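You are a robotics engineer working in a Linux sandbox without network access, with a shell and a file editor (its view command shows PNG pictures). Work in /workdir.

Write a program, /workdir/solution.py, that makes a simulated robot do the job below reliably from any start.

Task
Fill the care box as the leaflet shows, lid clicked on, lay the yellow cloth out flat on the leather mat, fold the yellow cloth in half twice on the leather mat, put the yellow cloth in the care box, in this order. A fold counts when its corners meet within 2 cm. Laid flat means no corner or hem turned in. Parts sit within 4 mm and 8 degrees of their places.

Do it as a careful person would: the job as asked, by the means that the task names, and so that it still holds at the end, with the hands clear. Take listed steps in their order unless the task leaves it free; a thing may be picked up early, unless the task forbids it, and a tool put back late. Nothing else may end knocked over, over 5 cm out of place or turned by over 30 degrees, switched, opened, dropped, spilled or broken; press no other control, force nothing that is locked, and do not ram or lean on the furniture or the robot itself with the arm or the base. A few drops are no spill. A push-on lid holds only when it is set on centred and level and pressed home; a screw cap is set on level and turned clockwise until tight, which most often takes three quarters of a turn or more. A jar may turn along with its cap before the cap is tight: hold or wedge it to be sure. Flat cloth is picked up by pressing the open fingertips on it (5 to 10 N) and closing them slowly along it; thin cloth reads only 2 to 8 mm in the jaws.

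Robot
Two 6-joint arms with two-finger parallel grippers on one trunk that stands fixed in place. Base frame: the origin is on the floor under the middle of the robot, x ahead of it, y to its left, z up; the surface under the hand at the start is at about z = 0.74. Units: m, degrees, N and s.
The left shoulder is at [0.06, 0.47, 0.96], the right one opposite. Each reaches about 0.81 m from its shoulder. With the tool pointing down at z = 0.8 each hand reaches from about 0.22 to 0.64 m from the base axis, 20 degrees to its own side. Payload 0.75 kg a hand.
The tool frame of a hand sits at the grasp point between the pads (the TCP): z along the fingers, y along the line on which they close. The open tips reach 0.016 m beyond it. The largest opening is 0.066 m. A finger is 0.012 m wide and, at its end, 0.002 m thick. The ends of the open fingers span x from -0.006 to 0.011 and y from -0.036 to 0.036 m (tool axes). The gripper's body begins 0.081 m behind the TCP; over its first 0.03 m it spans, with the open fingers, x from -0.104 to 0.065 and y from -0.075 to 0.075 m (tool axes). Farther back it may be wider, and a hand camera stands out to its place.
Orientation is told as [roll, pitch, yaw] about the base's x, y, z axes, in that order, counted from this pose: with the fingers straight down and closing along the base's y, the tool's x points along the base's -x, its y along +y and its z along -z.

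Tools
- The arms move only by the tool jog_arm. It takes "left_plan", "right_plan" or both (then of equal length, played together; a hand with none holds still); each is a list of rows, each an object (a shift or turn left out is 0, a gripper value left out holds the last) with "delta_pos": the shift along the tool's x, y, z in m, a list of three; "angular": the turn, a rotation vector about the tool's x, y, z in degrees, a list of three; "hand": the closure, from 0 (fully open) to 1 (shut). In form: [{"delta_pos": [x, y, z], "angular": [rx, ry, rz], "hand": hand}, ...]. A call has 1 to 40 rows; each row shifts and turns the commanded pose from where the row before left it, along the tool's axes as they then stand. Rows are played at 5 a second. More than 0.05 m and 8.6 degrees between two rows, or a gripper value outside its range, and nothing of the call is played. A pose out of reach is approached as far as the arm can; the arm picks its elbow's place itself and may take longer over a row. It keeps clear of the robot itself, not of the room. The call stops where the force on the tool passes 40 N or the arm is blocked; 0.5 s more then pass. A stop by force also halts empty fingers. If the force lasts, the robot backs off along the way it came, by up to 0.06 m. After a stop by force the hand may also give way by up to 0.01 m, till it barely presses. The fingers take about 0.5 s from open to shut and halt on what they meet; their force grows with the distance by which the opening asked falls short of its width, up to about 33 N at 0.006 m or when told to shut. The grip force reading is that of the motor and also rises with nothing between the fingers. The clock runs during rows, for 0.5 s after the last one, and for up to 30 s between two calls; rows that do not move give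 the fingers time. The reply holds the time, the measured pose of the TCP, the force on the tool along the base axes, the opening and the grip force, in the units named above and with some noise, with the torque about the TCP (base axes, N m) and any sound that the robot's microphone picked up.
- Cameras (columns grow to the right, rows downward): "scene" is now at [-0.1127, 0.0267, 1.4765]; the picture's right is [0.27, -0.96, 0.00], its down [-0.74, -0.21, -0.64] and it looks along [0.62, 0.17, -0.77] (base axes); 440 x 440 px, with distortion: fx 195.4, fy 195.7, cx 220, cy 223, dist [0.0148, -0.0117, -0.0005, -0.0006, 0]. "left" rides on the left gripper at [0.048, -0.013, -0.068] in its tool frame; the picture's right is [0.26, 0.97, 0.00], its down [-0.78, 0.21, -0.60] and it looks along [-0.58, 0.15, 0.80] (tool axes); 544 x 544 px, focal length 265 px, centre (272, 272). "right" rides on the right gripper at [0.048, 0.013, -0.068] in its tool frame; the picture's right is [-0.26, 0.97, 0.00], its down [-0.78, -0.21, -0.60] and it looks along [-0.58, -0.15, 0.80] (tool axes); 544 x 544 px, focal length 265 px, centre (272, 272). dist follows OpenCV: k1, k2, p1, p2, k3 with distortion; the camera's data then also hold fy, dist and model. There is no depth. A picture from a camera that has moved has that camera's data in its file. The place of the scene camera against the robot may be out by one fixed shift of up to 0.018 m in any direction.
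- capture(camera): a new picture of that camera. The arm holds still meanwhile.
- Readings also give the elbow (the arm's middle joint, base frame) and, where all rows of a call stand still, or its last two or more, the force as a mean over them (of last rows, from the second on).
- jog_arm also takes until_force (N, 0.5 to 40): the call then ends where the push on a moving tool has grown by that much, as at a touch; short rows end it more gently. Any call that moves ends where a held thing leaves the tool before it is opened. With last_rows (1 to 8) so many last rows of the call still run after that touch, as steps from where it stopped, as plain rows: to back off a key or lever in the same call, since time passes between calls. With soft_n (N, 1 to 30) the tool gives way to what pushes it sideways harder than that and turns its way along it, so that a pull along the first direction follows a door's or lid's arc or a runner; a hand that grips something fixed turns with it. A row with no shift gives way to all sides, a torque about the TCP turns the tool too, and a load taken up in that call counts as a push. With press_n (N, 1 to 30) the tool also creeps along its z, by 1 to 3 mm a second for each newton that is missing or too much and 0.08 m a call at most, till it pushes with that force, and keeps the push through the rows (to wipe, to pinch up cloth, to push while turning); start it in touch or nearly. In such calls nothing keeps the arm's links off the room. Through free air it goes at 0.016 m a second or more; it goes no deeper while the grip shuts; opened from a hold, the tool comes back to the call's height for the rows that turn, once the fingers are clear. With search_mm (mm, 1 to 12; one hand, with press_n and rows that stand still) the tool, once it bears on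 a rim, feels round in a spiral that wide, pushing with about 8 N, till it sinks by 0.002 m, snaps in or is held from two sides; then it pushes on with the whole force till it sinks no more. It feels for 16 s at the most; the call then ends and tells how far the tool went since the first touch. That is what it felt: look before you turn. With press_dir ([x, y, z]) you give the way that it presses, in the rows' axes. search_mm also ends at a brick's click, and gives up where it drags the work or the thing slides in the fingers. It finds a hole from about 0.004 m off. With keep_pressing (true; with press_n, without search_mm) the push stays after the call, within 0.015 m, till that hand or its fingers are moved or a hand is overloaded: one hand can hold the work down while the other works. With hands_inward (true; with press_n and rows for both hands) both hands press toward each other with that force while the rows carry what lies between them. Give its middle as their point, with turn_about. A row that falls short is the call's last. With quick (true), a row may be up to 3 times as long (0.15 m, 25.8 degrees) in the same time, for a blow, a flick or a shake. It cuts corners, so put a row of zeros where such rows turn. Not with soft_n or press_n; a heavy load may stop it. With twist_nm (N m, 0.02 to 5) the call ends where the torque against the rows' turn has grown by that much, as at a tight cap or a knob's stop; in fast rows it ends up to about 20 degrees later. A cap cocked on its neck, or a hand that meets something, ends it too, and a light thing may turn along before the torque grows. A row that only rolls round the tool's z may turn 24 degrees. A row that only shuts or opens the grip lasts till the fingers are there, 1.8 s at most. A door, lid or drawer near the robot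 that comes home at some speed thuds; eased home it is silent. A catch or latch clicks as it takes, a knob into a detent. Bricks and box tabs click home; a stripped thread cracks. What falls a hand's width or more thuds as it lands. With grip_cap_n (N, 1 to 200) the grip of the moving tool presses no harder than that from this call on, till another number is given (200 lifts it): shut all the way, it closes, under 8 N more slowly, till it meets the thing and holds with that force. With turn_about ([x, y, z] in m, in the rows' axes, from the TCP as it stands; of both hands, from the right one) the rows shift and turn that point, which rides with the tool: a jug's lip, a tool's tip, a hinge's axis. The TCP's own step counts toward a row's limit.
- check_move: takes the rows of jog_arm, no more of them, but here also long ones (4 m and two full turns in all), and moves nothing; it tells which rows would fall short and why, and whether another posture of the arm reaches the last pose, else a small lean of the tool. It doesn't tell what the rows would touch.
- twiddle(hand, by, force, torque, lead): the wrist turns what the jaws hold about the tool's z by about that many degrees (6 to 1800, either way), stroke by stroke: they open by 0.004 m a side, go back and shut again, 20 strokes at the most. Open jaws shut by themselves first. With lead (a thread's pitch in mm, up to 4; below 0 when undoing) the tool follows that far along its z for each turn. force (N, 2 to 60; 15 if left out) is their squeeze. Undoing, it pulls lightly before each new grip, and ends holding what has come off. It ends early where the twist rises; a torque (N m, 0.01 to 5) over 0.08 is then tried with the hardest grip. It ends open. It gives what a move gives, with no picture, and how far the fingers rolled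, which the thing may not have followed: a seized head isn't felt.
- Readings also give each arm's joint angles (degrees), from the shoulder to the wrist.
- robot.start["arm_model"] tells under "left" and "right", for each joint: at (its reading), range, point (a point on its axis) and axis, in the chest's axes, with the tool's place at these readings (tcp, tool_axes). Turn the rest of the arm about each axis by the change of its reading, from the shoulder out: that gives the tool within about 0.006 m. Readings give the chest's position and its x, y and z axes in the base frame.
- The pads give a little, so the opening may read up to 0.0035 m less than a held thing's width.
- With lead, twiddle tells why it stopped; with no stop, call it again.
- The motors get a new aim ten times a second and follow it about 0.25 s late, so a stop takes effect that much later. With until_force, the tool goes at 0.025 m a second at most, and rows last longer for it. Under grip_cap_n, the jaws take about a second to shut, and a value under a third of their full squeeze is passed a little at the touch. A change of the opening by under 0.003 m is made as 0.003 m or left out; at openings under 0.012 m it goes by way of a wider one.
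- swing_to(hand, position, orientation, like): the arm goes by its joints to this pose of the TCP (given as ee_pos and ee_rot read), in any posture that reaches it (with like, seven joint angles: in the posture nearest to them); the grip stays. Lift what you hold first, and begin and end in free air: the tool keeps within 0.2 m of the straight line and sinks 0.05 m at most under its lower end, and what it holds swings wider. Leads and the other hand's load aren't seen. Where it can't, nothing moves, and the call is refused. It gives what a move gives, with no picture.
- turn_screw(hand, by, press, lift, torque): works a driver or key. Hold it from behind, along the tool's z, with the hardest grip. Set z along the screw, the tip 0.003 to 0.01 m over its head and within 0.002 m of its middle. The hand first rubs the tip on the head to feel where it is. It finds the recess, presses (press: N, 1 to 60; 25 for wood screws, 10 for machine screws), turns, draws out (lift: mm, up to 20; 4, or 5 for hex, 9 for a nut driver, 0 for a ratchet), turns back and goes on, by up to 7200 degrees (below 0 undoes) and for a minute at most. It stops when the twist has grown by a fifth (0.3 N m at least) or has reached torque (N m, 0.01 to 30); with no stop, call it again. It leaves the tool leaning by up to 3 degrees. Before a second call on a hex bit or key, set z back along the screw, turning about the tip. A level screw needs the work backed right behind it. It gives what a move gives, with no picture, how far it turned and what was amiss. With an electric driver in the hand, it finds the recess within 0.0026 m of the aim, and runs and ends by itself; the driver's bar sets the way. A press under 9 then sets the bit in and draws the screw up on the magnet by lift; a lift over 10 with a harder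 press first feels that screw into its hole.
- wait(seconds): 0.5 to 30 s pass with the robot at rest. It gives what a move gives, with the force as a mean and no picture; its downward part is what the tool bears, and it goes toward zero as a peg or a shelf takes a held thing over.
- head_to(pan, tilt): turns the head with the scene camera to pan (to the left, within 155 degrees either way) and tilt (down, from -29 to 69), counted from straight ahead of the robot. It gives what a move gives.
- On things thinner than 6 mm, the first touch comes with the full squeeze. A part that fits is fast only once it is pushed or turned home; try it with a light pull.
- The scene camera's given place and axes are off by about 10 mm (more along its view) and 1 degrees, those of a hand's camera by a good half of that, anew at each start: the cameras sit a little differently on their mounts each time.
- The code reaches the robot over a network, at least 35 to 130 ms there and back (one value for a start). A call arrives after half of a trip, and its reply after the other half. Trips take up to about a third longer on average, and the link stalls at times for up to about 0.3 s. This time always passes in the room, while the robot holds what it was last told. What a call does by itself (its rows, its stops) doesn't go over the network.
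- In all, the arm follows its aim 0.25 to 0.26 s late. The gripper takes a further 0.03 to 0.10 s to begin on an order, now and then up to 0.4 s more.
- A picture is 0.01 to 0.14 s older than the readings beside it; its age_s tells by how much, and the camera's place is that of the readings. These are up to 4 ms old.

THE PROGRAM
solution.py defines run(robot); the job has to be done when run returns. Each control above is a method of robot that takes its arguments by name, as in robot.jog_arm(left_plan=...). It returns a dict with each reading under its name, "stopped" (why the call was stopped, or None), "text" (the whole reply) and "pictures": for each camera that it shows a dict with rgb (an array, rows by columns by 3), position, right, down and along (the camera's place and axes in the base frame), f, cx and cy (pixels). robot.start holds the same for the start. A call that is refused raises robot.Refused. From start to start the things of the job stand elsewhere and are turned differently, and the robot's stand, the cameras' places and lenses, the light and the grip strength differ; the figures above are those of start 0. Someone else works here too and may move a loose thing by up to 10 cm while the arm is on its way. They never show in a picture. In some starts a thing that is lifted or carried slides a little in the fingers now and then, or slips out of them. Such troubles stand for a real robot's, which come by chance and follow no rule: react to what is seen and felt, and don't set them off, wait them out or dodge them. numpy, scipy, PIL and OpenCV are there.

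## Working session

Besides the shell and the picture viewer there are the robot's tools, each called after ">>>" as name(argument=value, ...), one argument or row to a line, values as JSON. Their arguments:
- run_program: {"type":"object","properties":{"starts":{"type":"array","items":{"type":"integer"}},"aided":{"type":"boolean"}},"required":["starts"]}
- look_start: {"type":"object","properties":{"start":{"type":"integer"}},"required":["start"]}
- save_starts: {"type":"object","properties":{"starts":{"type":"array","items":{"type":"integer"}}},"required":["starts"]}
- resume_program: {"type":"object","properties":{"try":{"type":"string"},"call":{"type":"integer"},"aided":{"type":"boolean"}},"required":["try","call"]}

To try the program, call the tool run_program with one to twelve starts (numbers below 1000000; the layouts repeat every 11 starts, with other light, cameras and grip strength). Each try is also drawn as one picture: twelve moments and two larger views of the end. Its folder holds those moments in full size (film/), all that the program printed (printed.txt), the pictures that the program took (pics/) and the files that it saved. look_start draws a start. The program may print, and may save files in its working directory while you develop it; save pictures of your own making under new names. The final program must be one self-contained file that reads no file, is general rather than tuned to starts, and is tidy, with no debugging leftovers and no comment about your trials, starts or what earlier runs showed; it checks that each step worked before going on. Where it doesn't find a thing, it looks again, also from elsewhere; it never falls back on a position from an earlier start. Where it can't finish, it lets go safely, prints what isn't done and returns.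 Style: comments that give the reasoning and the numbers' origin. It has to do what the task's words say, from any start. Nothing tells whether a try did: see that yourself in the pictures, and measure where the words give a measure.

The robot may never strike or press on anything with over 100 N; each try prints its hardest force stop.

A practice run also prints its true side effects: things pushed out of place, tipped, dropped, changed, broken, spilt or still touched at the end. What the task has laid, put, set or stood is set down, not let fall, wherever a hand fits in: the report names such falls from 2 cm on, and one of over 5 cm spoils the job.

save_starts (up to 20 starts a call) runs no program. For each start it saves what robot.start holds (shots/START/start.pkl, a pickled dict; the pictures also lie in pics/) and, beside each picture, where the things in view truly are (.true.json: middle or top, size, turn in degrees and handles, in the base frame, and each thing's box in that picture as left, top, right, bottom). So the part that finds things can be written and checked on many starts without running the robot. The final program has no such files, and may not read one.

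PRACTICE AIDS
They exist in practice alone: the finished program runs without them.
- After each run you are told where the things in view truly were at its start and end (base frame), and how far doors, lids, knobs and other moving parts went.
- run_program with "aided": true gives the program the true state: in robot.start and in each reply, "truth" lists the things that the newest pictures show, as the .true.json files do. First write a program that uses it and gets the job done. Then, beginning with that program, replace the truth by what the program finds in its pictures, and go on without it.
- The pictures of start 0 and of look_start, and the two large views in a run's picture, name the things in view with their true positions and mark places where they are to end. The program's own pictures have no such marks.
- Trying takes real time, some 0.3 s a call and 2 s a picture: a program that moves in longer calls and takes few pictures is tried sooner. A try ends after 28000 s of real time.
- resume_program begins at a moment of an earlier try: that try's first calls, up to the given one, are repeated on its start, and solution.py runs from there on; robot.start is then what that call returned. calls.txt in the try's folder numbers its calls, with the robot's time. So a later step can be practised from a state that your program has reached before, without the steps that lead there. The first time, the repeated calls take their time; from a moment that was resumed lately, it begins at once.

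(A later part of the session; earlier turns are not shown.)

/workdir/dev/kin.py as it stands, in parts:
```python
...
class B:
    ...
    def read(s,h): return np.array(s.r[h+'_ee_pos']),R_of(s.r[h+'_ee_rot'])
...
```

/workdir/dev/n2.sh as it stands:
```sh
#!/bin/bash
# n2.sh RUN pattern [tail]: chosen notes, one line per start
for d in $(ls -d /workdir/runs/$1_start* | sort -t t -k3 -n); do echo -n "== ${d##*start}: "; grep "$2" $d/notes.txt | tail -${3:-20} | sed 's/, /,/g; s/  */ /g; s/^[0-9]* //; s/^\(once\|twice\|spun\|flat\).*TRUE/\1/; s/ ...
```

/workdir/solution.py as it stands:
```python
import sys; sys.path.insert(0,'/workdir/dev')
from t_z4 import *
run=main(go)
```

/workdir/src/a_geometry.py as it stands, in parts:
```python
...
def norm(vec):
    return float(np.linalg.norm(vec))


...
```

>>> run_program(
  starts=[0,1,5,9,12,16,22,23,25,26,29,31],
  aided=true,
)

```text
start 0: the program ran to its end; ended at 68 s after 49 calls; force stops 2, the hardest at 40 N; side effects: care cloth is still touched; picture: runs/164_start0/film.png
truly, at the start (base frame, m): care box middle [0.435, 0.39, 0.753], turned -28.0 degrees; polish tin middle [0.567, -0.036, 0.759], turned -91.0 degrees; polish brush middle [0.638, -0.175, 0.757], turned 77.0 degrees; polish tin lid middle [0.513, -0.116, 0.745], turned -83.0 degrees; yellow cloth middle [0.389, -0.132, 0.758], its own corners [[0.358, -0.022, 0.741], [0.364, -0.124, 0.741], [0.49, -0.228, 0.741], [0.319, -0.151, 0.741]], 24% lying open; leather mat top [0.455, 0.195, 0.742], turned -90.0 degrees; care box top [0.418, 0.357, 0.747], turned -28.0 degrees; long candle arm middle [0.31, -0.595, 0.769], turned -90.0 degrees; candlestick foot middle [0.49, -0.595, 0.819], turned -90.0 degrees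; drip pan middle [0.41, -0.355, 0.745], turned -90.0 degrees; drip pan middle [0.315, -0.355, 0.745], turned -90.0 degrees
truly, at the end (base frame, m): care box middle [0.454, 0.503, 0.751], turned -90.0 degrees; polish tin middle [0.567, -0.036, 0.759], turned -91.0 degrees; polish brush middle [0.638, -0.175, 0.757], turned 77.0 degrees; polish tin lid middle [0.513, -0.116, 0.745], turned -83.0 degrees; yellow cloth middle [0.366, -0.113, 0.781], its own corners [[0.339, -0.015, 0.741], [0.356, -0.12, 0.741], [0.427, -0.231, 0.767], [0.328, -0.089, 0.882]], 17% lying open; leather mat top [0.455, 0.195, 0.742], turned -90.0 degrees; care box top [0.417, 0.503, 0.745], turned -90.0 degrees; drip pan middle [0.315, -0.26, 0.745], turned -90.0 degrees; drip pan middle [0.41, -0.26, 0.745], turned -90.0 degrees; drip pan middle [0.5, -0.307, 0.745], turned -90.0 degrees; drip pan middle [0.41, -0.355, 0.745], turned -90.0 degrees; drip pan middle [0.315, -0.355, 0.745], turned -90.0 degrees; short candle arm middle [0.585, -0.32, 0.767], turned -90.0 degrees
Miss("the hand's way was blocked")

start 1: the program ran to its end; ended at 591 s after 374 calls; force stops 0; side effects: none; picture: runs/164_start1/film.png
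truly, at the start (base frame, m): care box middle [0.425, 0.459, 0.752], turned 81.0 degrees; polish tin middle [0.517, -0.023, 0.759], turned -69.0 degrees; polish brush middle [0.651, -0.134, 0.757], turned 77.0 degrees; polish tin lid middle [0.557, -0.11, 0.745], turned 173.0 degrees; yellow cloth middle [0.389, -0.132, 0.758], its own corners [[0.358, -0.022, 0.741], [0.364, -0.124, 0.741], [0.49, -0.229, 0.741], [0.319, -0.151, 0.741]], 24% lying open; leather mat top [0.455, 0.195, 0.742], turned -90.0 degrees; care box top [0.461, 0.453, 0.746], turned 81.0 degrees; drip pan middle [0.315, -0.26, 0.745], turned -90.0 degrees; drip pan middle [0.41, -0.26, 0.745], turned -90.0 degrees; drip pan middle [0.315, -0.355, 0.745], turned -90.0 degrees; drip pan middle [0.5, -0.307, 0.745], turned -90.0 degrees; drip pan middle [0.41, -0.355, 0.745], turned -90.0 degrees; short candle arm middle [0.585, -0.32, 0.767], turned -90.0 degrees
truly, at the end (base frame, m): care box middle [0.459, 0.5, 0.751], turned -92.0 degrees; polish tin middle [0.517, -0.023, 0.759], turned -69.0 degrees; polish brush middle [0.651, -0.134, 0.757], turned 77.0 degrees; polish tin lid middle [0.557, -0.11, 0.745], turned 173.0 degrees; yellow cloth middle [0.28, 0.169, 0.717], its own corners [[0.207, 0.065, 0.611], [0.364, 0.044, 0.761], [0.426, 0.277, 0.743], [0.231, 0.312, 0.64]], 53% lying open; leather mat top [0.455, 0.195, 0.742], turned -90.0 degrees; care box top [0.422, 0.501, 0.745], turned -92.0 degrees; drip pan middle [0.315, -0.355, 0.745], turned -90.0 degrees; drip pan middle [0.41, -0.355, 0.745], turned -90.0 degrees; long candle arm middle [0.31, -0.595, 0.769], turned -90.0 degrees; drip pan middle [0.315, -0.26, 0.745], turned -90.0 degrees; drip pan middle [0.41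, -0.26, 0.745], turned -90.0 degrees; drip pan middle [0.5, -0.307, 0.745], turned -90.0 degrees; candlestick foot middle [0.49, -0.595, 0.819], turned -90.0 degrees; care kit leaflet middle [0.821, 0.238, 0.873], turned -90.0 degrees; short candle arm middle [0.585, -0.32, 0.767], turned -90.0 degrees

start 5: the program ran to its end; ended at 590 s after 366 calls; force stops 0; side effects: none; picture: runs/164_start5/film.png
truly, at the start (base frame, m): care box middle [0.471, 0.415, 0.753], turned -11.0 degrees; polish tin middle [0.521, -0.056, 0.759], turned 172.0 degrees; polish brush middle [0.608, -0.087, 0.757], turned 102.0 degrees; polish tin lid middle [0.522, -0.142, 0.745], turned 95.0 degrees; yellow cloth middle [0.389, -0.132, 0.758], its own corners [[0.358, -0.022, 0.741], [0.364, -0.124, 0.741], [0.49, -0.228, 0.741], [0.319, -0.151, 0.741]], 24% lying open; leather mat top [0.455, 0.195, 0.742], turned -90.0 degrees; care box top [0.464, 0.378, 0.747], turned -11.0 degrees; drip pan middle [0.315, -0.26, 0.745], turned -90.0 degrees; drip pan middle [0.41, -0.26, 0.745], turned -90.0 degrees; drip pan middle [0.315, -0.355, 0.745], turned -90.0 degrees; drip pan middle [0.5, -0.307, 0.745], turned -90.0 degrees; drip pan middle [0.41, -0.355, 0.745], turned -90.0 degrees; short candle arm middle [0.585, -0.32, 0.767], turned -90.0 degrees
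truly, at the end (base frame, m): care box middle [0.45, 0.502, 0.751], turned -91.0 degrees; polish tin middle [0.521, -0.056, 0.759], turned 172.0 degrees; polish brush middle [0.608, -0.087, 0.757], turned 102.0 degrees; polish tin lid middle [0.522, -0.142, 0.745], turned 95.0 degrees; yellow cloth middle [0.377, 0.174, 0.751], its own corners [[0.337, 0.08, 0.758], [0.389, 0.031, 0.743], [0.431, 0.158, 0.743], [0.364, 0.36, 0.748]], 40% lying open; leather mat top [0.455, 0.195, 0.742], turned -90.0 degrees; care box top [0.413, 0.503, 0.745], turned -91.0 degrees; drip pan middle [0.41, -0.26, 0.745], turned -90.0 degrees; drip pan middle [0.315, -0.26, 0.745], turned -90.0 degrees; drip pan middle [0.315, -0.355, 0.745], turned -90.0 degrees; drip pan middle [0.41, -0.355, 0.745], turned -90.0 degrees; long candle arm middle [0.31, -0.595, 0.769], turned -90.0 degrees; drip pan middle [0.5, -0.307, 0.745], turned -90.0 degrees; candlestick foot middle [0.49, -0.595, 0.819], turned -90.0 degrees; short candle arm middle [0.585, -0.32, 0.767], turned -90.0 degrees; care kit leaflet middle [0.821, 0.158, 0.873], turned -92.0 degrees

start 9: the program ran to its end; ended at 590 s after 356 calls; force stops 0; side effects: none; picture: runs/164_start9/film.png
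truly, at the start (base frame, m): care box middle [0.414, 0.419, 0.753], turned 177.0 degrees; polish tin middle [0.59, -0.036, 0.759], turned -91.0 degrees; polish brush middle [0.645, -0.203, 0.757], turned -90.0 degrees; polish tin lid middle [0.522, -0.143, 0.745], turned 49.0 degrees; yellow cloth middle [0.389, -0.132, 0.758], its own corners [[0.358, -0.022, 0.741], [0.364, -0.124, 0.741], [0.49, -0.229, 0.741], [0.319, -0.151, 0.741]], 24% lying open; leather mat top [0.455, 0.195, 0.742], turned -90.0 degrees; care box top [0.416, 0.456, 0.746], turned 177.0 degrees; long candle arm middle [0.31, -0.595, 0.769], turned -90.0 degrees; candlestick foot middle [0.49, -0.595, 0.819], turned -90.0 degrees; care kit leaflet middle [0.771, 0.144, 0.873], turned -89.0 degrees; drip pan middle [0.41, -0.355, 0.745], turned -90.0 degrees; drip pan middle [0.315, -0.355, 0.745], turned -90.0 degrees
truly, at the end (base frame, m): care box middle [0.444, 0.503, 0.751], turned -90.0 degrees; polish tin middle [0.59, -0.036, 0.759], turned -91.0 degrees; polish brush middle [0.645, -0.203, 0.757], turned -90.0 degrees; polish tin lid middle [0.522, -0.143, 0.745], turned 49.0 degrees; yellow cloth middle [0.348, 0.291, 0.757], its own corners [[0.334, 0.226, 0.743], [0.376, 0.322, 0.776], [0.389, 0.21, 0.743], [0.279, 0.258, 0.745]], 21% lying open; leather mat top [0.455, 0.195, 0.742], turned -90.0 degrees; care box top [0.407, 0.503, 0.745], turned -90.0 degrees; drip pan middle [0.315, -0.355, 0.745], turned -90.0 degrees; drip pan middle [0.41, -0.355, 0.745], turned -90.0 degrees; long candle arm middle [0.31, -0.595, 0.769], turned -90.0 degrees; drip pan middle [0.315, -0.26, 0.745], turned -90.0 degrees; drip pan middle [0.41, -0.26, 0.745], turned -90.0 degrees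; care kit leaflet middle [0.771, 0.144, 0.873], turned -89.0 degrees; drip pan middle [0.5, -0.307, 0.745], turned -90.0 degrees; candlestick foot middle [0.49, -0.595, 0.819], turned -90.0 degrees; short candle arm middle [0.585, -0.32, 0.767], turned -90.0 degrees

start 12: the program ran to its end; ended at 74 s after 49 calls; force stops 2, the hardest at 40 N; side effects: care cloth is still touched; picture: runs/164_start12/film.png
truly, at the start (base frame, m): care box middle [0.425, 0.459, 0.752], turned 81.0 degrees; polish tin middle [0.517, -0.023, 0.759], turned -69.0 degrees; polish brush middle [0.651, -0.134, 0.757], turned 77.0 degrees; polish tin lid middle [0.557, -0.11, 0.745], turned 173.0 degrees; yellow cloth middle [0.389, -0.132, 0.758], its own corners [[0.358, -0.022, 0.741], [0.364, -0.124, 0.741], [0.49, -0.229, 0.741], [0.319, -0.151, 0.741]], 24% lying open; leather mat top [0.455, 0.195, 0.742], turned -90.0 degrees; care box top [0.461, 0.453, 0.746], turned 81.0 degrees; long candle arm middle [0.31, -0.595, 0.769], turned -90.0 degrees; candlestick foot middle [0.49, -0.595, 0.819], turned -90.0 degrees; drip pan middle [0.41, -0.355, 0.745], turned -90.0 degrees; drip pan middle [0.315, -0.355, 0.745], turned -90.0 degrees
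truly, at the end (base frame, m): care box middle [0.459, 0.498, 0.751], turned -92.0 degrees; polish tin middle [0.517, -0.023, 0.759], turned -69.0 degrees; polish brush middle [0.651, -0.134, 0.757], turned 77.0 degrees; polish tin lid middle [0.557, -0.11, 0.745], turned 173.0 degrees; yellow cloth middle [0.372, -0.114, 0.79], its own corners [[0.374, -0.019, 0.741], [0.349, -0.107, 0.743], [0.391, -0.245, 0.753], [0.338, -0.079, 0.88]], 17% lying open; leather mat top [0.455, 0.195, 0.742], turned -90.0 degrees; care box top [0.422, 0.499, 0.745], turned -92.0 degrees; drip pan middle [0.315, -0.26, 0.745], turned -90.0 degrees; drip pan middle [0.41, -0.26, 0.745], turned -90.0 degrees; drip pan middle [0.5, -0.307, 0.745], turned -90.0 degrees; drip pan middle [0.41, -0.355, 0.745], turned -90.0 degrees; drip pan middle [0.315, -0.355, 0.745], turned -90.0 degrees; short candle arm middle [0.585, -0.32, 0.767], turned -90.0 degrees
Miss("the hand's way was blocked")

start 16: the program ran to its end; ended at 591 s after 371 calls; force stops 0; side effects: none; picture: runs/164_start16/film.png
truly, at the start (base frame, m): care box middle [0.472, 0.415, 0.753], turned -11.0 degrees; polish tin middle [0.521, -0.056, 0.759], turned 172.0 degrees; polish brush middle [0.608, -0.088, 0.757], turned 102.0 degrees; polish tin lid middle [0.521, -0.142, 0.745], turned 95.0 degrees; yellow cloth middle [0.389, -0.132, 0.758], its own corners [[0.358, -0.022, 0.741], [0.364, -0.124, 0.741], [0.49, -0.229, 0.741], [0.319, -0.151, 0.741]], 24% lying open; leather mat top [0.455, 0.195, 0.742], turned -90.0 degrees; care box top [0.465, 0.378, 0.747], turned -11.0 degrees; drip pan middle [0.315, -0.26, 0.745], turned -90.0 degrees; drip pan middle [0.41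, -0.26, 0.745], turned -90.0 degrees
truly, at the end (base frame, m): care box middle [0.449, 0.502, 0.751], turned -91.0 degrees; polish tin middle [0.521, -0.056, 0.759], turned 172.0 degrees; polish brush middle [0.608, -0.088, 0.757], turned 102.0 degrees; polish tin lid middle [0.521, -0.142, 0.745], turned 95.0 degrees; yellow cloth middle [0.372, 0.166, 0.751], its own corners [[0.332, 0.151, 0.743], [0.366, 0.358, 0.759], [0.342, 0.166, 0.749], [0.403, -0.031, 0.748]], 59% lying open; leather mat top [0.455, 0.195, 0.742], turned -90.0 degrees; care box top [0.412, 0.503, 0.745], turned -91.0 degrees; drip pan middle [0.41, -0.26, 0.745], turned -90.0 degrees; drip pan middle [0.315, -0.26, 0.745], turned -90.0 degrees; drip pan middle [0.5, -0.307, 0.745], turned -90.0 degrees; drip pan middle [0.315, -0.355, 0.745], turned -90.0 degrees; drip pan middle [0.41, -0.355, 0.745], turned -90.0 degrees; long candle arm middle [0.31, -0.595, 0.769], turned -90.0 degrees; short candle arm middle [0.585, -0.32, 0.767], turned -90.0 degrees; candlestick foot middle [0.49, -0.595, 0.819], turned -90.0 degrees; care kit leaflet middle [0.821, 0.157, 0.873], turned -92.0 degrees

start 22: the program ran to its end; ended at 591 s after 357 calls; force stops 0; side effects: none; picture: runs/164_start22/film.png
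truly, at the start (base frame, m): care box middle [0.435, 0.389, 0.753], turned -28.0 degrees; polish tin middle [0.567, -0.036, 0.759], turned -91.0 degrees; polish brush middle [0.638, -0.176, 0.757], turned 76.0 degrees; polish tin lid middle [0.513, -0.116, 0.745], turned -83.0 degrees; yellow cloth middle [0.389, -0.132, 0.758], its own corners [[0.358, -0.022, 0.741], [0.364, -0.124, 0.741], [0.49, -0.229, 0.741], [0.319, -0.151, 0.741]], 24% lying open; leather mat top [0.455, 0.195, 0.742], turned -90.0 degrees; care box top [0.418, 0.357, 0.747], turned -28.0 degrees; long candle arm middle [0.31, -0.595, 0.769], turned -90.0 degrees; candlestick foot middle [0.49, -0.595, 0.819], turned -90.0 degrees; drip pan middle [0.41, -0.355, 0.745], turned -90.0 degrees; drip pan middle [0.315, -0.355, 0.745], turned -90.0 degrees
truly, at the end (base frame, m): care box middle [0.455, 0.504, 0.751], turned -90.0 degrees; polish tin middle [0.567, -0.036, 0.759], turned -91.0 degrees; polish brush middle [0.638, -0.176, 0.757], turned 76.0 degrees; polish tin lid middle [0.513, -0.116, 0.745], turned -83.0 degrees; yellow cloth middle [0.357, 0.217, 0.759], its own corners [[0.41, 0.099, 0.743], [0.361, 0.091, 0.751], [0.39, 0.281, 0.743], [0.351, 0.23, 0.745]], 27% lying open; leather mat top [0.455, 0.195, 0.742], turned -90.0 degrees; care box top [0.418, 0.504, 0.745], turned -90.0 degrees; drip pan middle [0.315, -0.355, 0.745], turned -90.0 degrees; drip pan middle [0.41, -0.355, 0.745], turned -90.0 degrees; long candle arm middle [0.31, -0.595, 0.769], turned -90.0 degrees; drip pan middle [0.315, -0.26, 0.745], turned -90.0 degrees; drip pan middle [0.41, -0.26, 0.745], turned -90.0 degrees; drip pan middle [0.5, -0.307, 0.745], turned -90.0 degrees; candlestick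 foot middle [0.49, -0.595, 0.819], turned -90.0 degrees; short candle arm middle [0.585, -0.32, 0.767], turned -90.0 degrees; care kit leaflet middle [0.791, 0.218, 0.873], turned -81.0 degrees

start 23: the program ran to its end; ended at 593 s after 364 calls; force stops 0; side effects: care cloth is still touched; picture: runs/164_start23/film.png
truly, at the start (base frame, m): care box middle [0.424, 0.459, 0.752], turned 81.0 degrees; polish tin middle [0.517, -0.023, 0.759], turned -69.0 degrees; polish brush middle [0.651, -0.134, 0.757], turned 77.0 degrees; polish tin lid middle [0.557, -0.11, 0.745], turned 173.0 degrees; yellow cloth middle [0.389, -0.132, 0.758], its own corners [[0.358, -0.022, 0.741], [0.364, -0.124, 0.741], [0.49, -0.228, 0.741], [0.319, -0.151, 0.741]], 24% lying open; leather mat top [0.455, 0.195, 0.742], turned -90.0 degrees; care box top [0.461, 0.453, 0.746], turned 81.0 degrees; drip pan middle [0.315, -0.26, 0.745], turned -90.0 degrees; drip pan middle [0.41, -0.26, 0.745], turned -90.0 degrees; drip pan middle [0.315, -0.355, 0.745], turned -90.0 degrees
truly, at the end (base frame, m): care box middle [0.458, 0.501, 0.751], turned -92.0 degrees; polish tin middle [0.517, -0.023, 0.759], turned -69.0 degrees; polish brush middle [0.651, -0.134, 0.757], turned 77.0 degrees; polish tin lid middle [0.557, -0.11, 0.745], turned 173.0 degrees; yellow cloth middle [0.345, 0.225, 0.755], its own corners [[0.322, 0.102, 0.743], [0.338, 0.343, 0.743], [0.364, 0.298, 0.757], [0.364, 0.172, 0.743]], 26% lying open; leather mat top [0.455, 0.195, 0.742], turned -90.0 degrees; care box top [0.421, 0.502, 0.745], turned -92.0 degrees; drip pan middle [0.315, -0.355, 0.745], turned -90.0 degrees; drip pan middle [0.41, -0.355, 0.745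], turned -90.0 degrees; long candle arm middle [0.31, -0.595, 0.769], turned -90.0 degrees; drip pan middle [0.315, -0.26, 0.745], turned -90.0 degrees; drip pan middle [0.41, -0.26, 0.745], turned -90.0 degrees; drip pan middle [0.5, -0.307, 0.745], turned -90.0 degrees; candlestick foot middle [0.49, -0.595, 0.819], turned -90.0 degrees; short candle arm middle [0.585, -0.32, 0.767], turned -90.0 degrees

start 25: the program ran to its end; ended at 591 s after 366 calls; force stops 0; side effects: none; picture: runs/164_start25/film.png
truly, at the start (base frame, m): care box middle [0.387, 0.442, 0.752], turned -178.0 degrees; polish tin middle [0.661, 0.179, 0.76], turned -9.0 degrees; polish brush middle [0.559, -0.066, 0.757], turned -2.0 degrees; polish tin lid middle [0.614, -0.151, 0.745], turned 100.0 degrees; yellow cloth middle [0.389, -0.132, 0.758], its own corners [[0.358, -0.022, 0.741], [0.364, -0.124, 0.741], [0.49, -0.229, 0.741], [0.319, -0.151, 0.741]], 24% lying open; leather mat top [0.455, 0.195, 0.742], turned -90.0 degrees; care box top [0.385, 0.479, 0.746], turned -178.0 degrees; drip pan middle [0.315, -0.26, 0.745], turned -90.0 degrees; drip pan middle [0.41, -0.26, 0.745], turned -90.0 degrees
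truly, at the end (base frame, m): care box middle [0.458, 0.503, 0.751], turned -91.0 degrees; polish tin middle [0.661, 0.179, 0.76], turned -9.0 degrees; polish brush middle [0.559, -0.066, 0.757], turned -2.0 degrees; polish tin lid middle [0.614, -0.151, 0.745], turned 100.0 degrees; yellow cloth middle [0.417, 0.016, 0.751], its own corners [[0.269, -0.047, 0.745], [0.512, -0.009, 0.765], [0.381, 0.057, 0.744], [0.494, 0.008, 0.77]], 24% lying open; leather mat top [0.455, 0.195, 0.742], turned -90.0 degrees; care box top [0.421, 0.503, 0.745], turned -91.0 degrees; care kit leaflet middle [0.813, 0.159, 0.873], turned -87.0 degrees; drip pan middle [0.315, -0.355, 0.745], turned -90.0 degrees; drip pan middle [0.41, -0.355, 0.745], turned -90.0 degrees; long candle arm middle [0.31, -0.595, 0.769], turned -90.0 degrees; drip pan middle [0.315, -0.26, 0.745], turned -90.0 degrees; drip pan middle [0.41, -0.26, 0.745], turned -90.0 degrees; drip pan middle [0.5, -0.307, 0.745], turned -90.0 degrees; candlestick foot middle [0.49, -0.595, 0.819], turned -90.0 degrees; short candle arm middle [0.585, -0.32, 0.767], turned -90.0 degrees

start 26: the program ran to its end; ended at 70 s after 51 calls; force stops 2, the hardest at 40 N; side effects: care cloth is still touched; picture: runs/164_start26/film.png
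truly, at the start (base frame, m): care box middle [0.489, 0.428, 0.752], turned -101.0 degrees; polish tin middle [0.465, -0.044, 0.759], turned -2.0 degrees; polish brush middle [0.68, -0.155, 0.757], turned -9.0 degrees; polish tin lid middle [0.568, -0.142, 0.745], turned 91.0 degrees; yellow cloth middle [0.389, -0.132, 0.758], its own corners [[0.358, -0.022, 0.741], [0.364, -0.124, 0.741], [0.49, -0.229, 0.741], [0.319, -0.151, 0.741]], 24% lying open; leather mat top [0.455, 0.195, 0.742], turned -90.0 degrees; care box top [0.453, 0.435, 0.746], turned -101.0 degrees; long candle arm middle [0.31, -0.595, 0.769], turned -90.0 degrees; candlestick foot middle [0.49, -0.595, 0.819], turned -90.0 degrees; drip pan middle [0.315, -0.355, 0.745], turned -90.0 degrees; drip pan middle [0.41, -0.355, 0.745], turned -90.0 degrees; care kit leaflet middle [0.796, 0.173, 0.873], turned -96.0 degrees; candlestick leaflet middle [0.779, -0.595, 0.873], turned -90.0 degrees
truly, at the end (base frame, m): care box middle [0.44, 0.503, 0.751], turned -91.0 degrees; polish tin middle [0.465, -0.044, 0.759], turned -2.0 degrees; polish brush middle [0.68, -0.155, 0.757], turned -9.0 degrees; polish tin lid middle [0.568, -0.142, 0.745], turned 91.0 degrees; yellow cloth middle [0.37, -0.122, 0.784], its own corners [[0.345, -0.031, 0.741], [0.36, -0.122, 0.741], [0.439, -0.239, 0.78], [0.34, -0.11, 0.858]], 18% lying open; leather mat top [0.455, 0.195, 0.742], turned -90.0 degrees; care box top [0.403, 0.503, 0.745], turned -91.0 degrees; drip pan middle [0.315, -0.26, 0.745], turned -90.0 degrees; drip pan middle [0.41, -0.26, 0.745], turned -90.0 degrees; drip pan middle [0.5, -0.307, 0.745], turned -90.0 degrees; drip pan middle [0.41, -0.355, 0.745], turned -90.0 degrees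; drip pan middle [0.315, -0.355, 0.745], turned -90.0 degrees; short candle arm middle [0.585, -0.32, 0.767], turned -90.0 degrees
Miss("the hand's way was blocked")

start 29: the program ran to its end; ended at 600 s after 364 calls; force stops 0; side effects: care cloth is still touched; picture: runs/164_start29/film.png
truly, at the start (base frame, m): care box middle [0.454, 0.416, 0.753], turned 59.0 degrees; polish tin middle [0.493, -0.046, 0.759], turned -85.0 degrees; polish brush middle [0.628, -0.075, 0.757], turned -74.0 degrees; polish tin lid middle [0.661, 0.113, 0.747], turned 31.0 degrees; yellow cloth middle [0.389, -0.132, 0.758], its own corners [[0.358, -0.022, 0.741], [0.364, -0.124, 0.741], [0.49, -0.229, 0.741], [0.319, -0.151, 0.741]], 24% lying open; leather mat top [0.455, 0.195, 0.742], turned -90.0 degrees; care box top [0.486, 0.397, 0.747], turned 59.0 degrees; long candle arm middle [0.31, -0.595, 0.769], turned -90.0 degrees; candlestick foot middle [0.49, -0.595, 0.819], turned -90.0 degrees; drip pan middle [0.41, -0.355, 0.745], turned -90.0 degrees; drip pan middle [0.315, -0.355, 0.745], turned -90.0 degrees
truly, at the end (base frame, m): care box middle [0.441, 0.503, 0.751], turned -90.0 degrees; polish tin middle [0.493, -0.046, 0.759], turned -85.0 degrees; polish brush middle [0.628, -0.075, 0.757], turned -74.0 degrees; polish tin lid middle [0.661, 0.113, 0.747], turned 31.0 degrees; yellow cloth middle [0.357, 0.228, 0.752], its own corners [[0.297, 0.057, 0.748], [0.324, 0.277, 0.742], [0.354, 0.303, 0.745], [0.382, 0.109, 0.754]], 29% lying open; leather mat top [0.455, 0.195, 0.742], turned -90.0 degrees; care box top [0.404, 0.503, 0.745], turned -90.0 degrees; drip pan middle [0.315, -0.355, 0.745], turned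 -90.0 degrees; drip pan middle [0.41, -0.355, 0.745], turned -90.0 degrees; long candle arm middle [0.31, -0.595, 0.769], turned -90.0 degrees; drip pan middle [0.315, -0.26, 0.745], turned -90.0 degrees; drip pan middle [0.41, -0.26, 0.745], turned -90.0 degrees; drip pan middle [0.5, -0.307, 0.745], turned -90.0 degrees; candlestick foot middle [0.49, -0.595, 0.819], turned -90.0 degrees; short candle arm middle [0.585, -0.32, 0.767], turned -90.0 degrees

start 31: the program ran to its end; ended at 590 s after 375 calls; force stops 0; side effects: care cloth is still touched; picture: runs/164_start31/film.png
truly, at the start (base frame, m): care box middle [0.414, 0.419, 0.753], turned 177.0 degrees; polish tin middle [0.59, -0.036, 0.759], turned -91.0 degrees; polish brush middle [0.645, -0.203, 0.757], turned -90.0 degrees; polish tin lid middle [0.522, -0.143, 0.745], turned 49.0 degrees; yellow cloth middle [0.389, -0.132, 0.758], its own corners [[0.358, -0.022, 0.741], [0.364, -0.124, 0.741], [0.49, -0.228, 0.741], [0.319, -0.151, 0.741]], 24% lying open; leather mat top [0.455, 0.195, 0.742], turned -90.0 degrees; care box top [0.416, 0.456, 0.746], turned 177.0 degrees; drip pan middle [0.315, -0.26, 0.745], turned -90.0 degrees; drip pan middle [0.41, -0.26, 0.745], turned -90.0 degrees; drip pan middle [0.315, -0.355, 0.745], turned -90.0 degrees; drip pan middle [0.5, -0.307, 0.745], turned -90.0 degrees; drip pan middle [0.41, -0.355, 0.745], turned -90.0 degrees; care kit leaflet middle [0.77, 0.144, 0.873], turned -89.0 degrees; short candle arm middle [0.585, -0.32, 0.767], turned -90.0 degrees
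truly, at the end (base frame, m): care box middle [0.446, 0.502, 0.751], turned -90.0 degrees; polish tin middle [0.59, -0.036, 0.759], turned -91.0 degrees; polish brush middle [0.645, -0.203, 0.757], turned -90.0 degrees; yellow cloth middle [0.376, 0.16, 0.753], its own corners [[0.337, -0.026, 0.747], [0.367, 0.106, 0.745], [0.357, 0.356, 0.775], [0.31, 0.165, 0.743]], 32% lying open; leather mat top [0.455, 0.195, 0.742], turned -90.0 degrees; care box top [0.409, 0.501, 0.745], turned -90.0 degrees; drip pan middle [0.315, -0.26, 0.745], turned -90.0 degrees; drip pan middle [0.41, -0.26, 0.745], turned -90.0 degrees; drip pan middle [0.315, -0.355, 0.745], turned -90.0 degrees; drip pan middle [0.41, -0.355, 0.745], turned -90.0 degrees; short candle arm middle [0.585, -0.32, 0.767], turned -90.0 degrees; care kit leaflet middle [0.77, 0.144, 0.873], turned -89.0 degrees
```

```bash
cd /workdir; ls -ld --time-style=full-iso solution.py runs/164_start1/data.pkl | cut -c24-; dev/n2.sh 164 'P mid\|P hung\|P down\|P end\|no grip\|slipped' | sed 's/  */ /g; s/A \[[0-9,-]*\] //g' | cut -c1-620; for s in 22 1 16 31; do echo "== $s"; sed -n '/RESET/,$p' runs/164_start$s/notes.txt | grep -v 'pinch\|width\|STOP' | tr '\n' '|' | sed 's/  */ /g' | cut -c1-900; echo; done;  grep -v 'pinch\|width\|STOP' runs/164_start22/notes.txt | tr '\n' '|' | sed 's/  */ /g' | cut -c1-2500; grep STOP runs/164_start0/notes.txt
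```

```text
t 60423591 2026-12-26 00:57:11.083752188 +0000 runs/164_start1/data.pkl
t       78 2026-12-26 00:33:14.527691597 +0000 solution.py
== 0: 
== 1: mid D [-3,-1] B [-12,1,3] C [-9,-3,3] 758|end D [-3,-1] B [-12,1,3] C [-9,-3,3] 758|hung D [-7,-1] B [21,5,11] C [6,2,21] 939|down D [-6,-3] B [11,21,5] C [-2,19,1] 783|end D [-6,-3] B [11,21,5] C [-1,18,1] 776|hung D [-2,2] B [31,8,18] C [24,16,31] 966|down D [-1,2] B [20,35,6] C [10,44,2] 778|end D [-1,2] B [20,35,5] C [12,43,2] 766|hung D [-7,4] B [35,14,0] C [26,13,1] 896|down D [-1,9] B [32,41,3] C [28,50,11] 778|end D [-1,9] B [36,43,1] C [33,53,6] 775|
== 5: mid D [-4,-2] B [-27,1,-1] C [-31,-5,-2] 760|end D [-4,-2] B [-27,1,-1] C [-31,-5,-2] 760|hung D [1,5] B [26,14,12] C [21,20,36] 945|down D [0,4] B [24,33,2] C [11,57,-4] 781|end D [1,4] B [25,33,-1] C [13,58,-5] 764|hung D [-3,5] B [34,35,35] C [21,38,55] 956|down D [-7,2] B [18,63,0] C [-1,74,-3] 775|end D [-8,2] B [18,62,-1] C [0,72,-3] 777|hung D [2,12] B [101,-6,15] C [75,1,30] 914|down D [-14,3] B [30,76,-8] C [-6,61,-3] 788|end D [-14,2] B [29,79,-8] C [-5,60,-3] 784|
== 9: mid D [-2,-3] B [-7,1,3] C [-9,-35,28] 771|end D [-2,-3] B [-7,1,3] C [-9,-35,28] 771|hung D [-5,1] B [13,13,6] C [20,2,24] 955|down D [-5,5] B [17,18,2] C [2,26,7] 771|end D [-4,4] B [17,18,2] C [2,24,7] 761|hung D [-7,-8] B [28,10,11] C [27,0,32] 957|down D [-11,-5] B [18,25,0] C [5,34,4] 778|end D [-10,-5] B [20,25,0] C [8,34,4] 762|hung D [-11,-5] B [44,-34,0] C [52,-23,1] 900|down D [-11,-14] B [26,-13,-7] C [26,12,12] 780|end D [-9,-16] B [28,-15,-6] C [27,7,8] 766|the cloth slipped; trying again|
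== 12: 
== 16: mid D [-4,1] B [-20,-22,32] C [-31,-44,32] 778|end D [-4,1] B [-20,-22,32] C [-31,-44,32] 778|hung D [-5,2] B [57,8,19] C [55,5,39] 959|down D [-2,3] B [51,63,14] C [41,72,9] 770|end D [-2,4] B [50,63,15] C [41,73,9] 776|hung D [0,-3] B [52,34,23] C [48,36,41] 971|down D [-5,-6] B [45,66,-1] C [35,79,15] 778|end D [-5,-7] B [46,67,-1] C [36,79,14] 775|hung D [-3,-7] B [40,4,0] C [29,2,10] 905|down D [-7,-3] B [36,77,8] C [16,83,14] 787|end D [-8,-4] B [36,77,9] C [17,81,9] 784|the cloth slipped; trying again|
== 22: mid D [-4,-1] B [-1,-1,-2] C [-7,-8,11] 761|end D [-4,-1] B [-1,-1,-2] C [-7,-8,11] 761|hung D [40,24] B [-6,-6,4] C [46,18,28] 952|down D [59,49] B [-9,1,-11] C [40,57,7] 775|end D [59,49] B [-10,0,-11] C [41,56,8] 771|hung D [59,44] B [-21,21,3] C [61,35,37] 965|down D [62,64] B [-3,23,-16] C [41,68,1] 777|end D [63,64] B [-3,23,-17] C [43,67,0] 772|hung D [57,61] B [-5,25,0] C [68,51,12] 913|down D [69,70] B [3,16,-20] C [49,78,-1] 780|end D [71,70] B [3,16,-21] C [49,77,-1] 772|
== 23: mid D [-7,1] B [1,1,8] C [-3,-18,10] 766|end D [-7,1] B [1,1,8] C [-3,-18,10] 766|hung D [-4,-5] B [30,-11,9] C [11,-18,24] 944|down D [-10,0] B [8,8,7] C [-14,10,3] 769|end D [-10,0] B [9,8,6] C [-13,9,3] 765|hung D [-9,1] B [10,8,8] C [1,-6,20] 953|down D [-10,-2] B [3,10,5] C [-13,8,2] 776|end D [-10,-2] B [3,10,6] C [-13,8,3] 765|hung D [-14,-7] B [11,12,16] C [3,1,25] 959|down D [-14,-9] B [2,19,2] C [-9,19,1] 772|end D [-14,-9] B [3,18,2] C [-9,19,2] 763|the cloth slipped; trying again|
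== 25: mid D [-4,-2] B [-16,2,2] C [-22,-19,23] 778|end D [-4,-2] B [-16,2,2] C [-22,-19,23] 778|hung D [-5,-2] B [15,4,10] C [14,-4,22] 946|down D [-5,-1] B [8,13,3] C [-6,15,8] 777|end D [-5,-1] B [8,13,3] C [-4,14,6] 779|hung D [-5,-17] B [25,5,9] C [32,1,29] 952|down D [-16,-10] B [15,23,3] C [5,42,15] 786|end D [-16,-10] B [16,23,3] C [7,43,14] 785|hung D [-6,-4] B [42,33,16] C [58,36,35] 960|down D [-8,2] B [40,55,2] C [37,76,11] 782|end D [-8,3] B [43,56,2] C [42,75,5] 779|the cloth slipped; trying again|
== 26: 
== 29: mid D [-3,1] B [-11,-36,13] C [-27,-7,24] 787|end D [-3,1] B [-11,-36,13] C [-27,-7,24] 787|hung D [-3,3] B [-19,-28,6] C [9,-8,-3] 889|down D [1,3] B [-38,8,10] C [2,-18,0] 774|end D [0,3] B [-38,8,10] C [2,-18,0] 763|hung D [-11,-9] B [6,-24,21] C [8,-36,5] 958|down D [-11,-8] B [-17,13,5] C [-3,-10,8] 772|end D [-12,-8] B [-16,11,1] C [1,-11,1] 768|hung D [-4,2] B [29,0,31] C [33,-12,20] 951|down D [3,4] B [5,51,9] C [21,40,16] 782|end D [2,5] B [7,50,4] C [21,37,9] 777|the cloth slipped; trying again|
== 31: mid D [-4,0] B [-44,-29,0] C [-12,-30,33] 777|end D [-4,0] B [-44,-29,0] C [-12,-30,33] 777|hung D [-6,1] B [-46,-5,16] C [15,-28,-1] 886|down D [-2,5] B [-38,36,1] C [-27,-25,1] 781|end D [-2,5] B [-38,36,1] C [-25,-28,2] 771|hung D [2,10] B [14,24,13] C [19,-7,32] 961|down D [4,11] B [35,41,0] C [9,38,12] 774|end D [3,11] B [35,43,0] C [10,39,12] 774|hung D [-13,-8] B [62,-5,28] C [30,-14,39] 965|down D [-8,10] B [42,68,3] C [12,50,10] 777|end D [-9,9] B [46,70,3] C [14,51,4] 776|the cloth slipped; trying again|
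== 22
330 RESET 544.1|332 rough [0.403 0.203 0.748] 0.26 crumpled|335 tip left [452.0, 287.0] -127|353 trailed 235|354 P trail A [410, 99] D [-59, 132] B [-49, -8, 8] C [-19, 184, 0] 788|357 time up|

== 1
262 RESET 386.1|264 rough [0.397 0.199 0.747] 0.27 crumpled|267 tip left [473.0, 266.0] -138|279 trailed 287|280 P trail A [374, 26] D [-93, 54] CB [20, 41] 778|286 tip left [377.0, 31.0] 102|297 trailed 313|298 P trail A [361, 293] D [58, -122] B [98, -145, -9] C [-116, -274, -36] 777|304 tip left [248.0, 23.0] 72|316 trailed 359|317 P trail A [455, -49] D [-135, 188] CB [31, 171] 779|320 tip right [452.0, -38.0] 107|334 P triangle A [301, -76] D [178, 180] CB [-180, 193] 779|338 tip left [479.0, 110.0] 178|347 P apex A [302, -77] D [174, 163] CB [-131, 214] 770|347 yaws {'left': -45, 'right': 45}|350 lying 0.3|360 flat 0.470 [126, 244, 188, 249] [286, 295] [116, 103, 96, 98] [317, 180] -8 TRUE 0.53 z772 [160, 198, 241, 247, 299, 305]|362 rough [0.309 0.178 0.747] 0.5 crumpled|365 tip left [422.0, 281.0] -136|374 time up|

== 16
260 RESET 386.6|262 rough [0.426 0.205 0.747] 0.21 crumpled|265 tip left [458.0, 273.0] -118|276 trailed 286|277 P trail A [403, 43] D [-4, -11] CB [-25, -6] 772|283 tip left [402.0, 36.0] 109|294 trailed 327|295 P trail A [433, 98] D [-72, 196] B [-117, -111, 7] C [-80, -18, 5] 778|301 tip left [322.0, -11.0] 100|312 trailed 294|313 P trail A [441, 160] D [-140, -134] B [-86, 139, 29] C [-114, -34, 10] 792|319 tip right [304.0, 30.0] 113|328 the cloth slipped; trying again|336 rough [0.43 0.009 0.747] 0.33 crumpled|339 tip left [522.0, 127.0] -121|350 trailed 324|351 P trail A [330, 166] D [61, -184] CB [-17, -156] 782|357 tip left [397.0, -14.0] 93|370 tip left [410.0, -27.0] 96|371 time up|

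== 31
261 RESET 389.0|263 rough [0.409 0.209 0.747] 0.25 crumpled|266 tip left [462.0, 297.0] -123|283 trailed 262|284 P trail A [427, 66] D [-147, 14] CB [81, -5] 784|290 tip left [431.0, 66.0] 105|301 trailed 330|302 P trail A [359, 308] D [-23, -214] CB [-152, -152] 777|308 tip left [274.0, -11.0] 71|319 trailed 328|320 P trail A [458, -6] D [-143, 143] CB [17, 182] 785|326 tip right [462.0, -4.0] 110|341 the cloth slipped; trying again|349 rough [ 0.424 -0.003 0.747] 0.34 crumpled|352 tip left [459.0, 151.0] -90|370 trailed 335|371 P trail A [336, -26] D [-26, 191] B [31, 131, -2] C [22, 381, 29] 777|374 tip right [342.0, -21.0] 62|375 time up|

36 tips [[489.0, -225.0], [320.0, -149.0]]|39 tip left [369.0, -16.0] -67|54 rough [0.377 0.121 0.748] 0.19 crumpled|57 tip left [444.0, 160.0] -136|79 trailed 237|80 P trail A [395, 86] D [-84, 151] B [-67, 112, -10] C [-39, 226, -7] 792|86 tip left [403.0, 86.0] 55|98 trailed 332|99 P trail A [375, 350] D [15, -180] CB [-25, -184] 788|102 tip right [380.0, -18.0] 119|116 P triangle A [298, 308] D [153, -181] CB [-163, -180] 775|120 tip left [457.0, 121.0] -177|129 P apex A [325, 323] D [135, -200] CB [-167, -179] 773|129 yaws {'left': -45, 'right': 45}|132 lying 0.42|142 hidden|159 flat 0.942 [282, 289, 289, 285] [412, 398] [87, 85, 91, 106] [430, 183] -4 TRUE 0.95 z753 [285, 285, 287, 289, 399, 412]|181 taut 0.943 [285, 289, 288, 285] [405, 406] [87, 90, 92, 107] [436, 179] 1 TRUE 0.94 z753 [406, 409]|181 FLAT 317.6|211 P up A [451, 328] D [9, -288] B [-31, -2, 6] C [-7, -293, -6] 907|215 q [[-40, 14, -10], [-7, 21, -28]] [749, 752]|225 once 0.478 [142, 294, 146, 291] [327, 325] [96, 86, 99, 93] [392, 176] 1 TRUE 0.49 z755 [2, 5]|226 P once A [462, 320] D [-1, -292] B [-5, 2, -6] C [-3, -293, -6] 755|235 P shut A [462, 321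] D [-11, -287] B [-5, 1, -7] C [-19, -285, -7] 761|241 P landed A [445, 336] D [10, -74] B [-2, 0, -7] C [-2, -75, 12] 790|244 EDGE 11.7 9.7 []|256 P mid A [438, 343] D [-4, -1] B [-1, -1, -2] C [-7, -8, 11] 761|256 laid 0.240 [145, 142, 144, 143] [201, 205] [100, 97, 95, 94] [378, 260] 11 TRUE 0.26 z761 [1, 3, 4, 8, 9, 11]|256 twice 0.240 [145, 142, 144, 143] [201, 205] [100, 97, 95, 94] [378, 260] 11 TRUE 0.26 z761 [1, 3, 4, 8, 9, 11]|257 P end A [438, 343] D [-4, -1] B [-1, -1, -2] C [-7, -8, 11] 761|267 P gripped A [431, 347] D [-5, -1] B [-1, -1, -2] C [-7, -7, 9] 760|270 P hung A [503, 50] D [40, 24] B [-6, -6, 4] C [46, 18, 28] 952|273 P down A [427, 74] D [59, 49] B [-9, 1, -11] C [40, 57, 7] 775|282 hung shake 0.263 [134, 138, 127, 157] [204, 190] [125, 88, 100, 135] [419, 186] -2 TRUE 0.28 z771 [10, 19, 69, 76, 77, 85]|283 P end A [428, 74] D [59, 49] B [-10, 0, -11] C [41, 56, 8] 771|292 P gripped A [427, 68] D [63, 49] B [-9, 1, -12] C [44, 56, 7] 774|294 P hung A [502, 21] D [59, 44] B [-21, 21, 3] C [61, 35, 37] 965|297 P down A [409, 88] D [62, 64] B [-3, 23, -16] C [41, 68, 1] 777|306 hung full 0.256 [133, 140, 113, 163] [204, 184] [122, 94, 103, 122] [400, 204] 5 TRUE 0.27 z772 [20, 23, 64, 78, 80, 90]|307 P end A [409, 88] D [63, 64] B [-3, 23, -17] C [43, 67, 0] 772|315 P gripped A [414, 87] D [62, 64] B [-5, 22, -1
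48 STOP 48 in row 17 (left hand): the force on the tool passed its limit at 40 N (the reading
49 STOP 49 in row 12 (left hand): the force on the tool passed its limit at 40 N (the reading
```

```bash
cd /workdir; ls -t dev/*.py | head -70 | tr '\n' ' '; grep -n "corners\[1\] *- *\|'at'\|at=0" dev/*.py | cut -c1-230 | head -40
```

```text
dev/t_z4.py dev/i_cloth_163.py dev/q4.py dev/t_z3.py dev/t_z2.py dev/q3.py dev/q2.py dev/t_z1.py dev/i_cloth_160.py dev/q1.py dev/o6.py dev/t_w.py dev/o5.py dev/o4.py dev/o3.py dev/o2.py dev/o1.py dev/i_cloth_159.py dev/tk.py dev/k5.py dev/t_x2.py dev/roll.py dev/k6.py dev/t_y1.py dev/i_cloth_tent17.py dev/build.py dev/i_cloth_ctx16.py dev/t_x1.py dev/f4.py dev/f3.py dev/t_w9.py dev/t_w8.py dev/t_w7.py dev/t_w5.py dev/f2.py dev/t_w6.py dev/lib.py dev/t_w4.py dev/t_v9.py dev/t_w3.py dev/t_w2.py dev/t_w1.py dev/k4.py dev/k3.py dev/t_v7.py dev/t_v8.py dev/k2.py dev/k1.py dev/sq.py dev/f1.py dev/t_v6.py dev/t_v5.py dev/t_v4.py dev/t_f1.py dev/t_v3.py dev/t_tri.py dev/sc.py dev/t_v2.py dev/lg.py dev/t_v1.py dev/at.py dev/t_all.py dev/t_pl.py dev/t_st.py dev/t_two.py dev/t_tent.py dev/t_ip.py dev/t_f2.py dev/t_eg.py dev/t_sp.py dev/fit2.py:10:        Rj=rotv(a*np.radians(qq-M['at'][j])); t=t+R@(p-Rj@p); R=R@Rj
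dev/i_cloth_159.py:475:        if not self.plough(sheet.edge(sheet.corners[1] - 0.07 * ahead, -left), left, 0.0035, 0.05):
dev/i_cloth_160.py:508:        sheet = self.take_edge(sheet, lambda now: (now.edge(now.corners[1] - 0.07 * now.ahead, -now.left), now.left), 0.0035, 0.05)
dev/i_cloth_163.py:514:        sheet = self.take_edge(sheet, lambda now: (now.edge(now.corners[1] - 0.07 * now.ahead, -now.left), now.left), 0.0035, 0.05)
dev/kin.py:21:        s.at=np.radians(m['at'])[JOINTS]; s.range=np.radians(m['range'])[JOINTS]
dev/t_v1.py:38:    end = sheet.edge(sheet.corners[1] - a * ahead, -left)
dev/t_v2.py:4:    end = sheet.edge(sheet.corners[1] - a * ahead, -left)
dev/t_v3.py:16:    end = sheet.edge(sheet.corners[1] - a * ahead, -left)
dev/t_v6.py:4:    end = sheet.edge(sheet.corners[1] - a * ahead, -left)
dev/t_y1.py:14:    edge=s.edge(s.corners[1 if side=='R' else 2]-v.get('at',0.07)*s.ahead,-inward)
dev/t_z1.py:26:    edge=sheet.edge(sheet.corners[1]-0.07*ahead,-left)
dev/t_z1.py:47:            edge=sheet.edge(sheet.corners[1]-0.065*sheet.ahead,-sheet.left); L=sheet.left
dev/t_z3.py:36:        plough(s.edge(s.corners[1]-0.07*s.ahead,-s.left),s.left,ST[k]); snap('try'); undo(c,s.left); probe('back')
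```

```bash
cd /workdir; cat dev/k5.py; python3 - <<'E'
import sys,glob; sys.path.insert(0,'/workdir/dev')
import re
for f in sorted(glob.glob('/workdir/runs/1[3-6]*_start*/notes.txt')):
    t=open(f).read(); m=re.findall(r'P mid A \S+ \S+ D (\[.*?\]) B (\[.*?\]) C (\[.*?\])',t); e=re.findall(r'P end A \S+ \S+ D (\[.*?\]) B (\[.*?\]) C (\[.*?\])',t); tw=re.findall(r'twice (0\.\d+)',t)
    r=f.split('/')[3]
    if e and not r.startswith(('164','161','163')):
        import numpy as np
        P=np.array([[0,0]]+[eval(v)[:2] for v in e[0]]); g=np.linalg.norm(P[:,None]-P,axis=2).max()
        print(r.replace('start',''),'%d'%g,tw[:1],end=' | ')
E
```

```text
"""k5.py RUNS: per run pleat close-ups and the end from above"""
import sys,re; sys.path.insert(0,'/workdir/dev')
from lib import *
ims=[];lab=[];N=int(sys.argv[4]) if len(sys.argv)>4 else 300
for r in [q for a in sys.argv[1].split(',') for q in sorted(glob.glob(f'/workdir/runs/{a}'+('' if '_' in a else '_*')))]:
    n=r.split('/')[-1]; d,V=views(n); tags=[p['tag'] for p in d['pics']]
    for t in sys.argv[2].split(','):
        if t in('end','mid','stowed','turned','once'):
            if 'probe '+t not in tags: ims.append(np.zeros((N,N,3),np.uint8)); lab.append(''); continue
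            i=tags.index('probe '+t); c=np.array(T(d['pics'][i]['truth'],'yellow cloth')['centre'])[:2]; v=V(i-1); A=Area(c-0.12,c+0.12,0.24/N)
            im=np.clip(v.flatten(v.rgb,A,0.745),0,255).astype(np.uint8)[::-1,::-1,::-1].copy(); l=t
        elif t.startswith('S'):
            if 'probe '+t[1:] not in tags: ims.append(np.zeros((N,N,3),np.uint8)); lab.append(''); continue
            i=tags.index('probe '+t[1:]); c=V(i).project(np.array([[0.43,0.13,0.8]]))[0].astype(int); im=np.ascontiguousarray(d['pics'][i]['rgb'][c[1]-45:c[1]+45,c[0]-45:c[0]+45,::-1]); l=t
        else:
            wide=t.startswith('W'); t=t[wide:]
            if 'snap '+t not in tags: ims.append(np.zeros((N,N,3),np.uint8)); lab.append(''); continue
            p=d['pics'][tags.index('snap '+t)]; im=(p['rgb'] if wide else p['rgb'][90:310,190:410])[...,::-1].astype(np.float32)/255
            im=(np.clip(im/np.percentile(im,99.5),0,1)**0.6*255).astype(np.uint8); l=t+' %.1f'%(1000*p['state'][p['cam']+'_width'])
        ims.append(cv2.resize(im,(N,N),interpolation=cv2.INTER_CUBIC if im.shape[0]<N else cv2.INTER_AREA)); lab.append(n.replace('start','')+' '+l)
mont(ims,'/workdir/dev/m.png',cols=int(sys.argv[3]),size=(N,N),labels=lab)
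130_9 64 ['0.255'] | 134_4 18 ['0.247'] | 135_4 10 ['0.241'] | 137_10 168 ['0.285'] | 137_3 83 ['0.267'] | 137_5 181 ['0.296'] | 137_8 97 ['0.285'] | 137_9 70 ['0.257'] | 143_5 18 ['0.247'] | 144_9 36 ['0.257'] | 145_1 22 ['0.243'] | 145_10 107 ['0.267'] | 145_2 111 ['0.277'] | 145_3 97 ['0.262'] | 145_5 161 ['0.274'] | 145_6 96 ['0.279'] | 146_5 46 ['0.238'] | 147_9 118 ['0.294'] | 148_10 131 ['0.276'] | 149_6 29 ['0.242'] | 150_10 101 ['0.260'] | 151_6 99 ['0.278'] | 152_0 54 ['0.259'] | 152_10 73 ['0.271'] | 152_12 48 ['0.267'] | 152_16 118 ['0.307'] | 152_2 39 ['0.257'] | 152_5 49 ['0.286'] | 152_8 121 ['0.315'] | 152_9 9 ['0.251'] | 154_0 93 ['0.300'] | 154_1 93 ['0.271'] | 154_10 31 ['0.266'] | 154_12 24 ['0.248'] | 154_16 98 ['0.298'] | 154_2 58 ['0.255'] | 154_3 32 ['0.245'] | 154_5 91 ['0.288'] | 154_6 37 ['0.256'] | 154_8 22 ['0.254'] | 154_9 37 ['0.258'] | 155_0 34 ['0.267'] | 155_1 31 ['0.262'] | 155_10 48 ['0.260'] | 155_11 46 ['0.255'] | 155_16 23 ['0.258'] | 155_2 15 ['0.243'] | 155_3 71 ['0.276'] | 155_5 16 ['0.257'] | 155_6 18 ['0.256'] | 155_8 21 ['0.268'] | 155_9 14 ['0.251'] | 158_0 168 ['0.296'] | 158_1 180 ['0.297'] | 158_10 48 ['0.221'] | 158_11 125 ['0.226'] | 158_12 163 ['0.313'] | 158_16 181 ['0.296'] | 158_3 96 ['0.237'] | 158_5 185 ['0.298'] | 158_6 144 ['0.311'] | 158_8 180 ['0.299'] | 158_9 216 ['0.287'] | 159_0 25 ['0.249'] | 159_10 11 ['0.236'] | 159_11 25 ['0.255'] | 159_12 9 ['0.241'] | 159_16 10 ['0.242'] | 159_2 13 ['0.244'] | 159_3 11 ['0.242'] | 159_5 8 ['0.243'] | 159_6 14 ['0.243'] | 159_8 10 ['0.246'] | 159_9 21 ['0.242'] | 160_22 6 ['0.230'] | 160_23 28 ['0.247'] | 160_25 87 ['0.259'] | 160_26 40 ['0.245'] | 160_28 19 ['0.248'] | 160_29 150 ['0.275'] | 160_31 46 ['0.259'] | 160_33 16 ['0.243'] | 
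```

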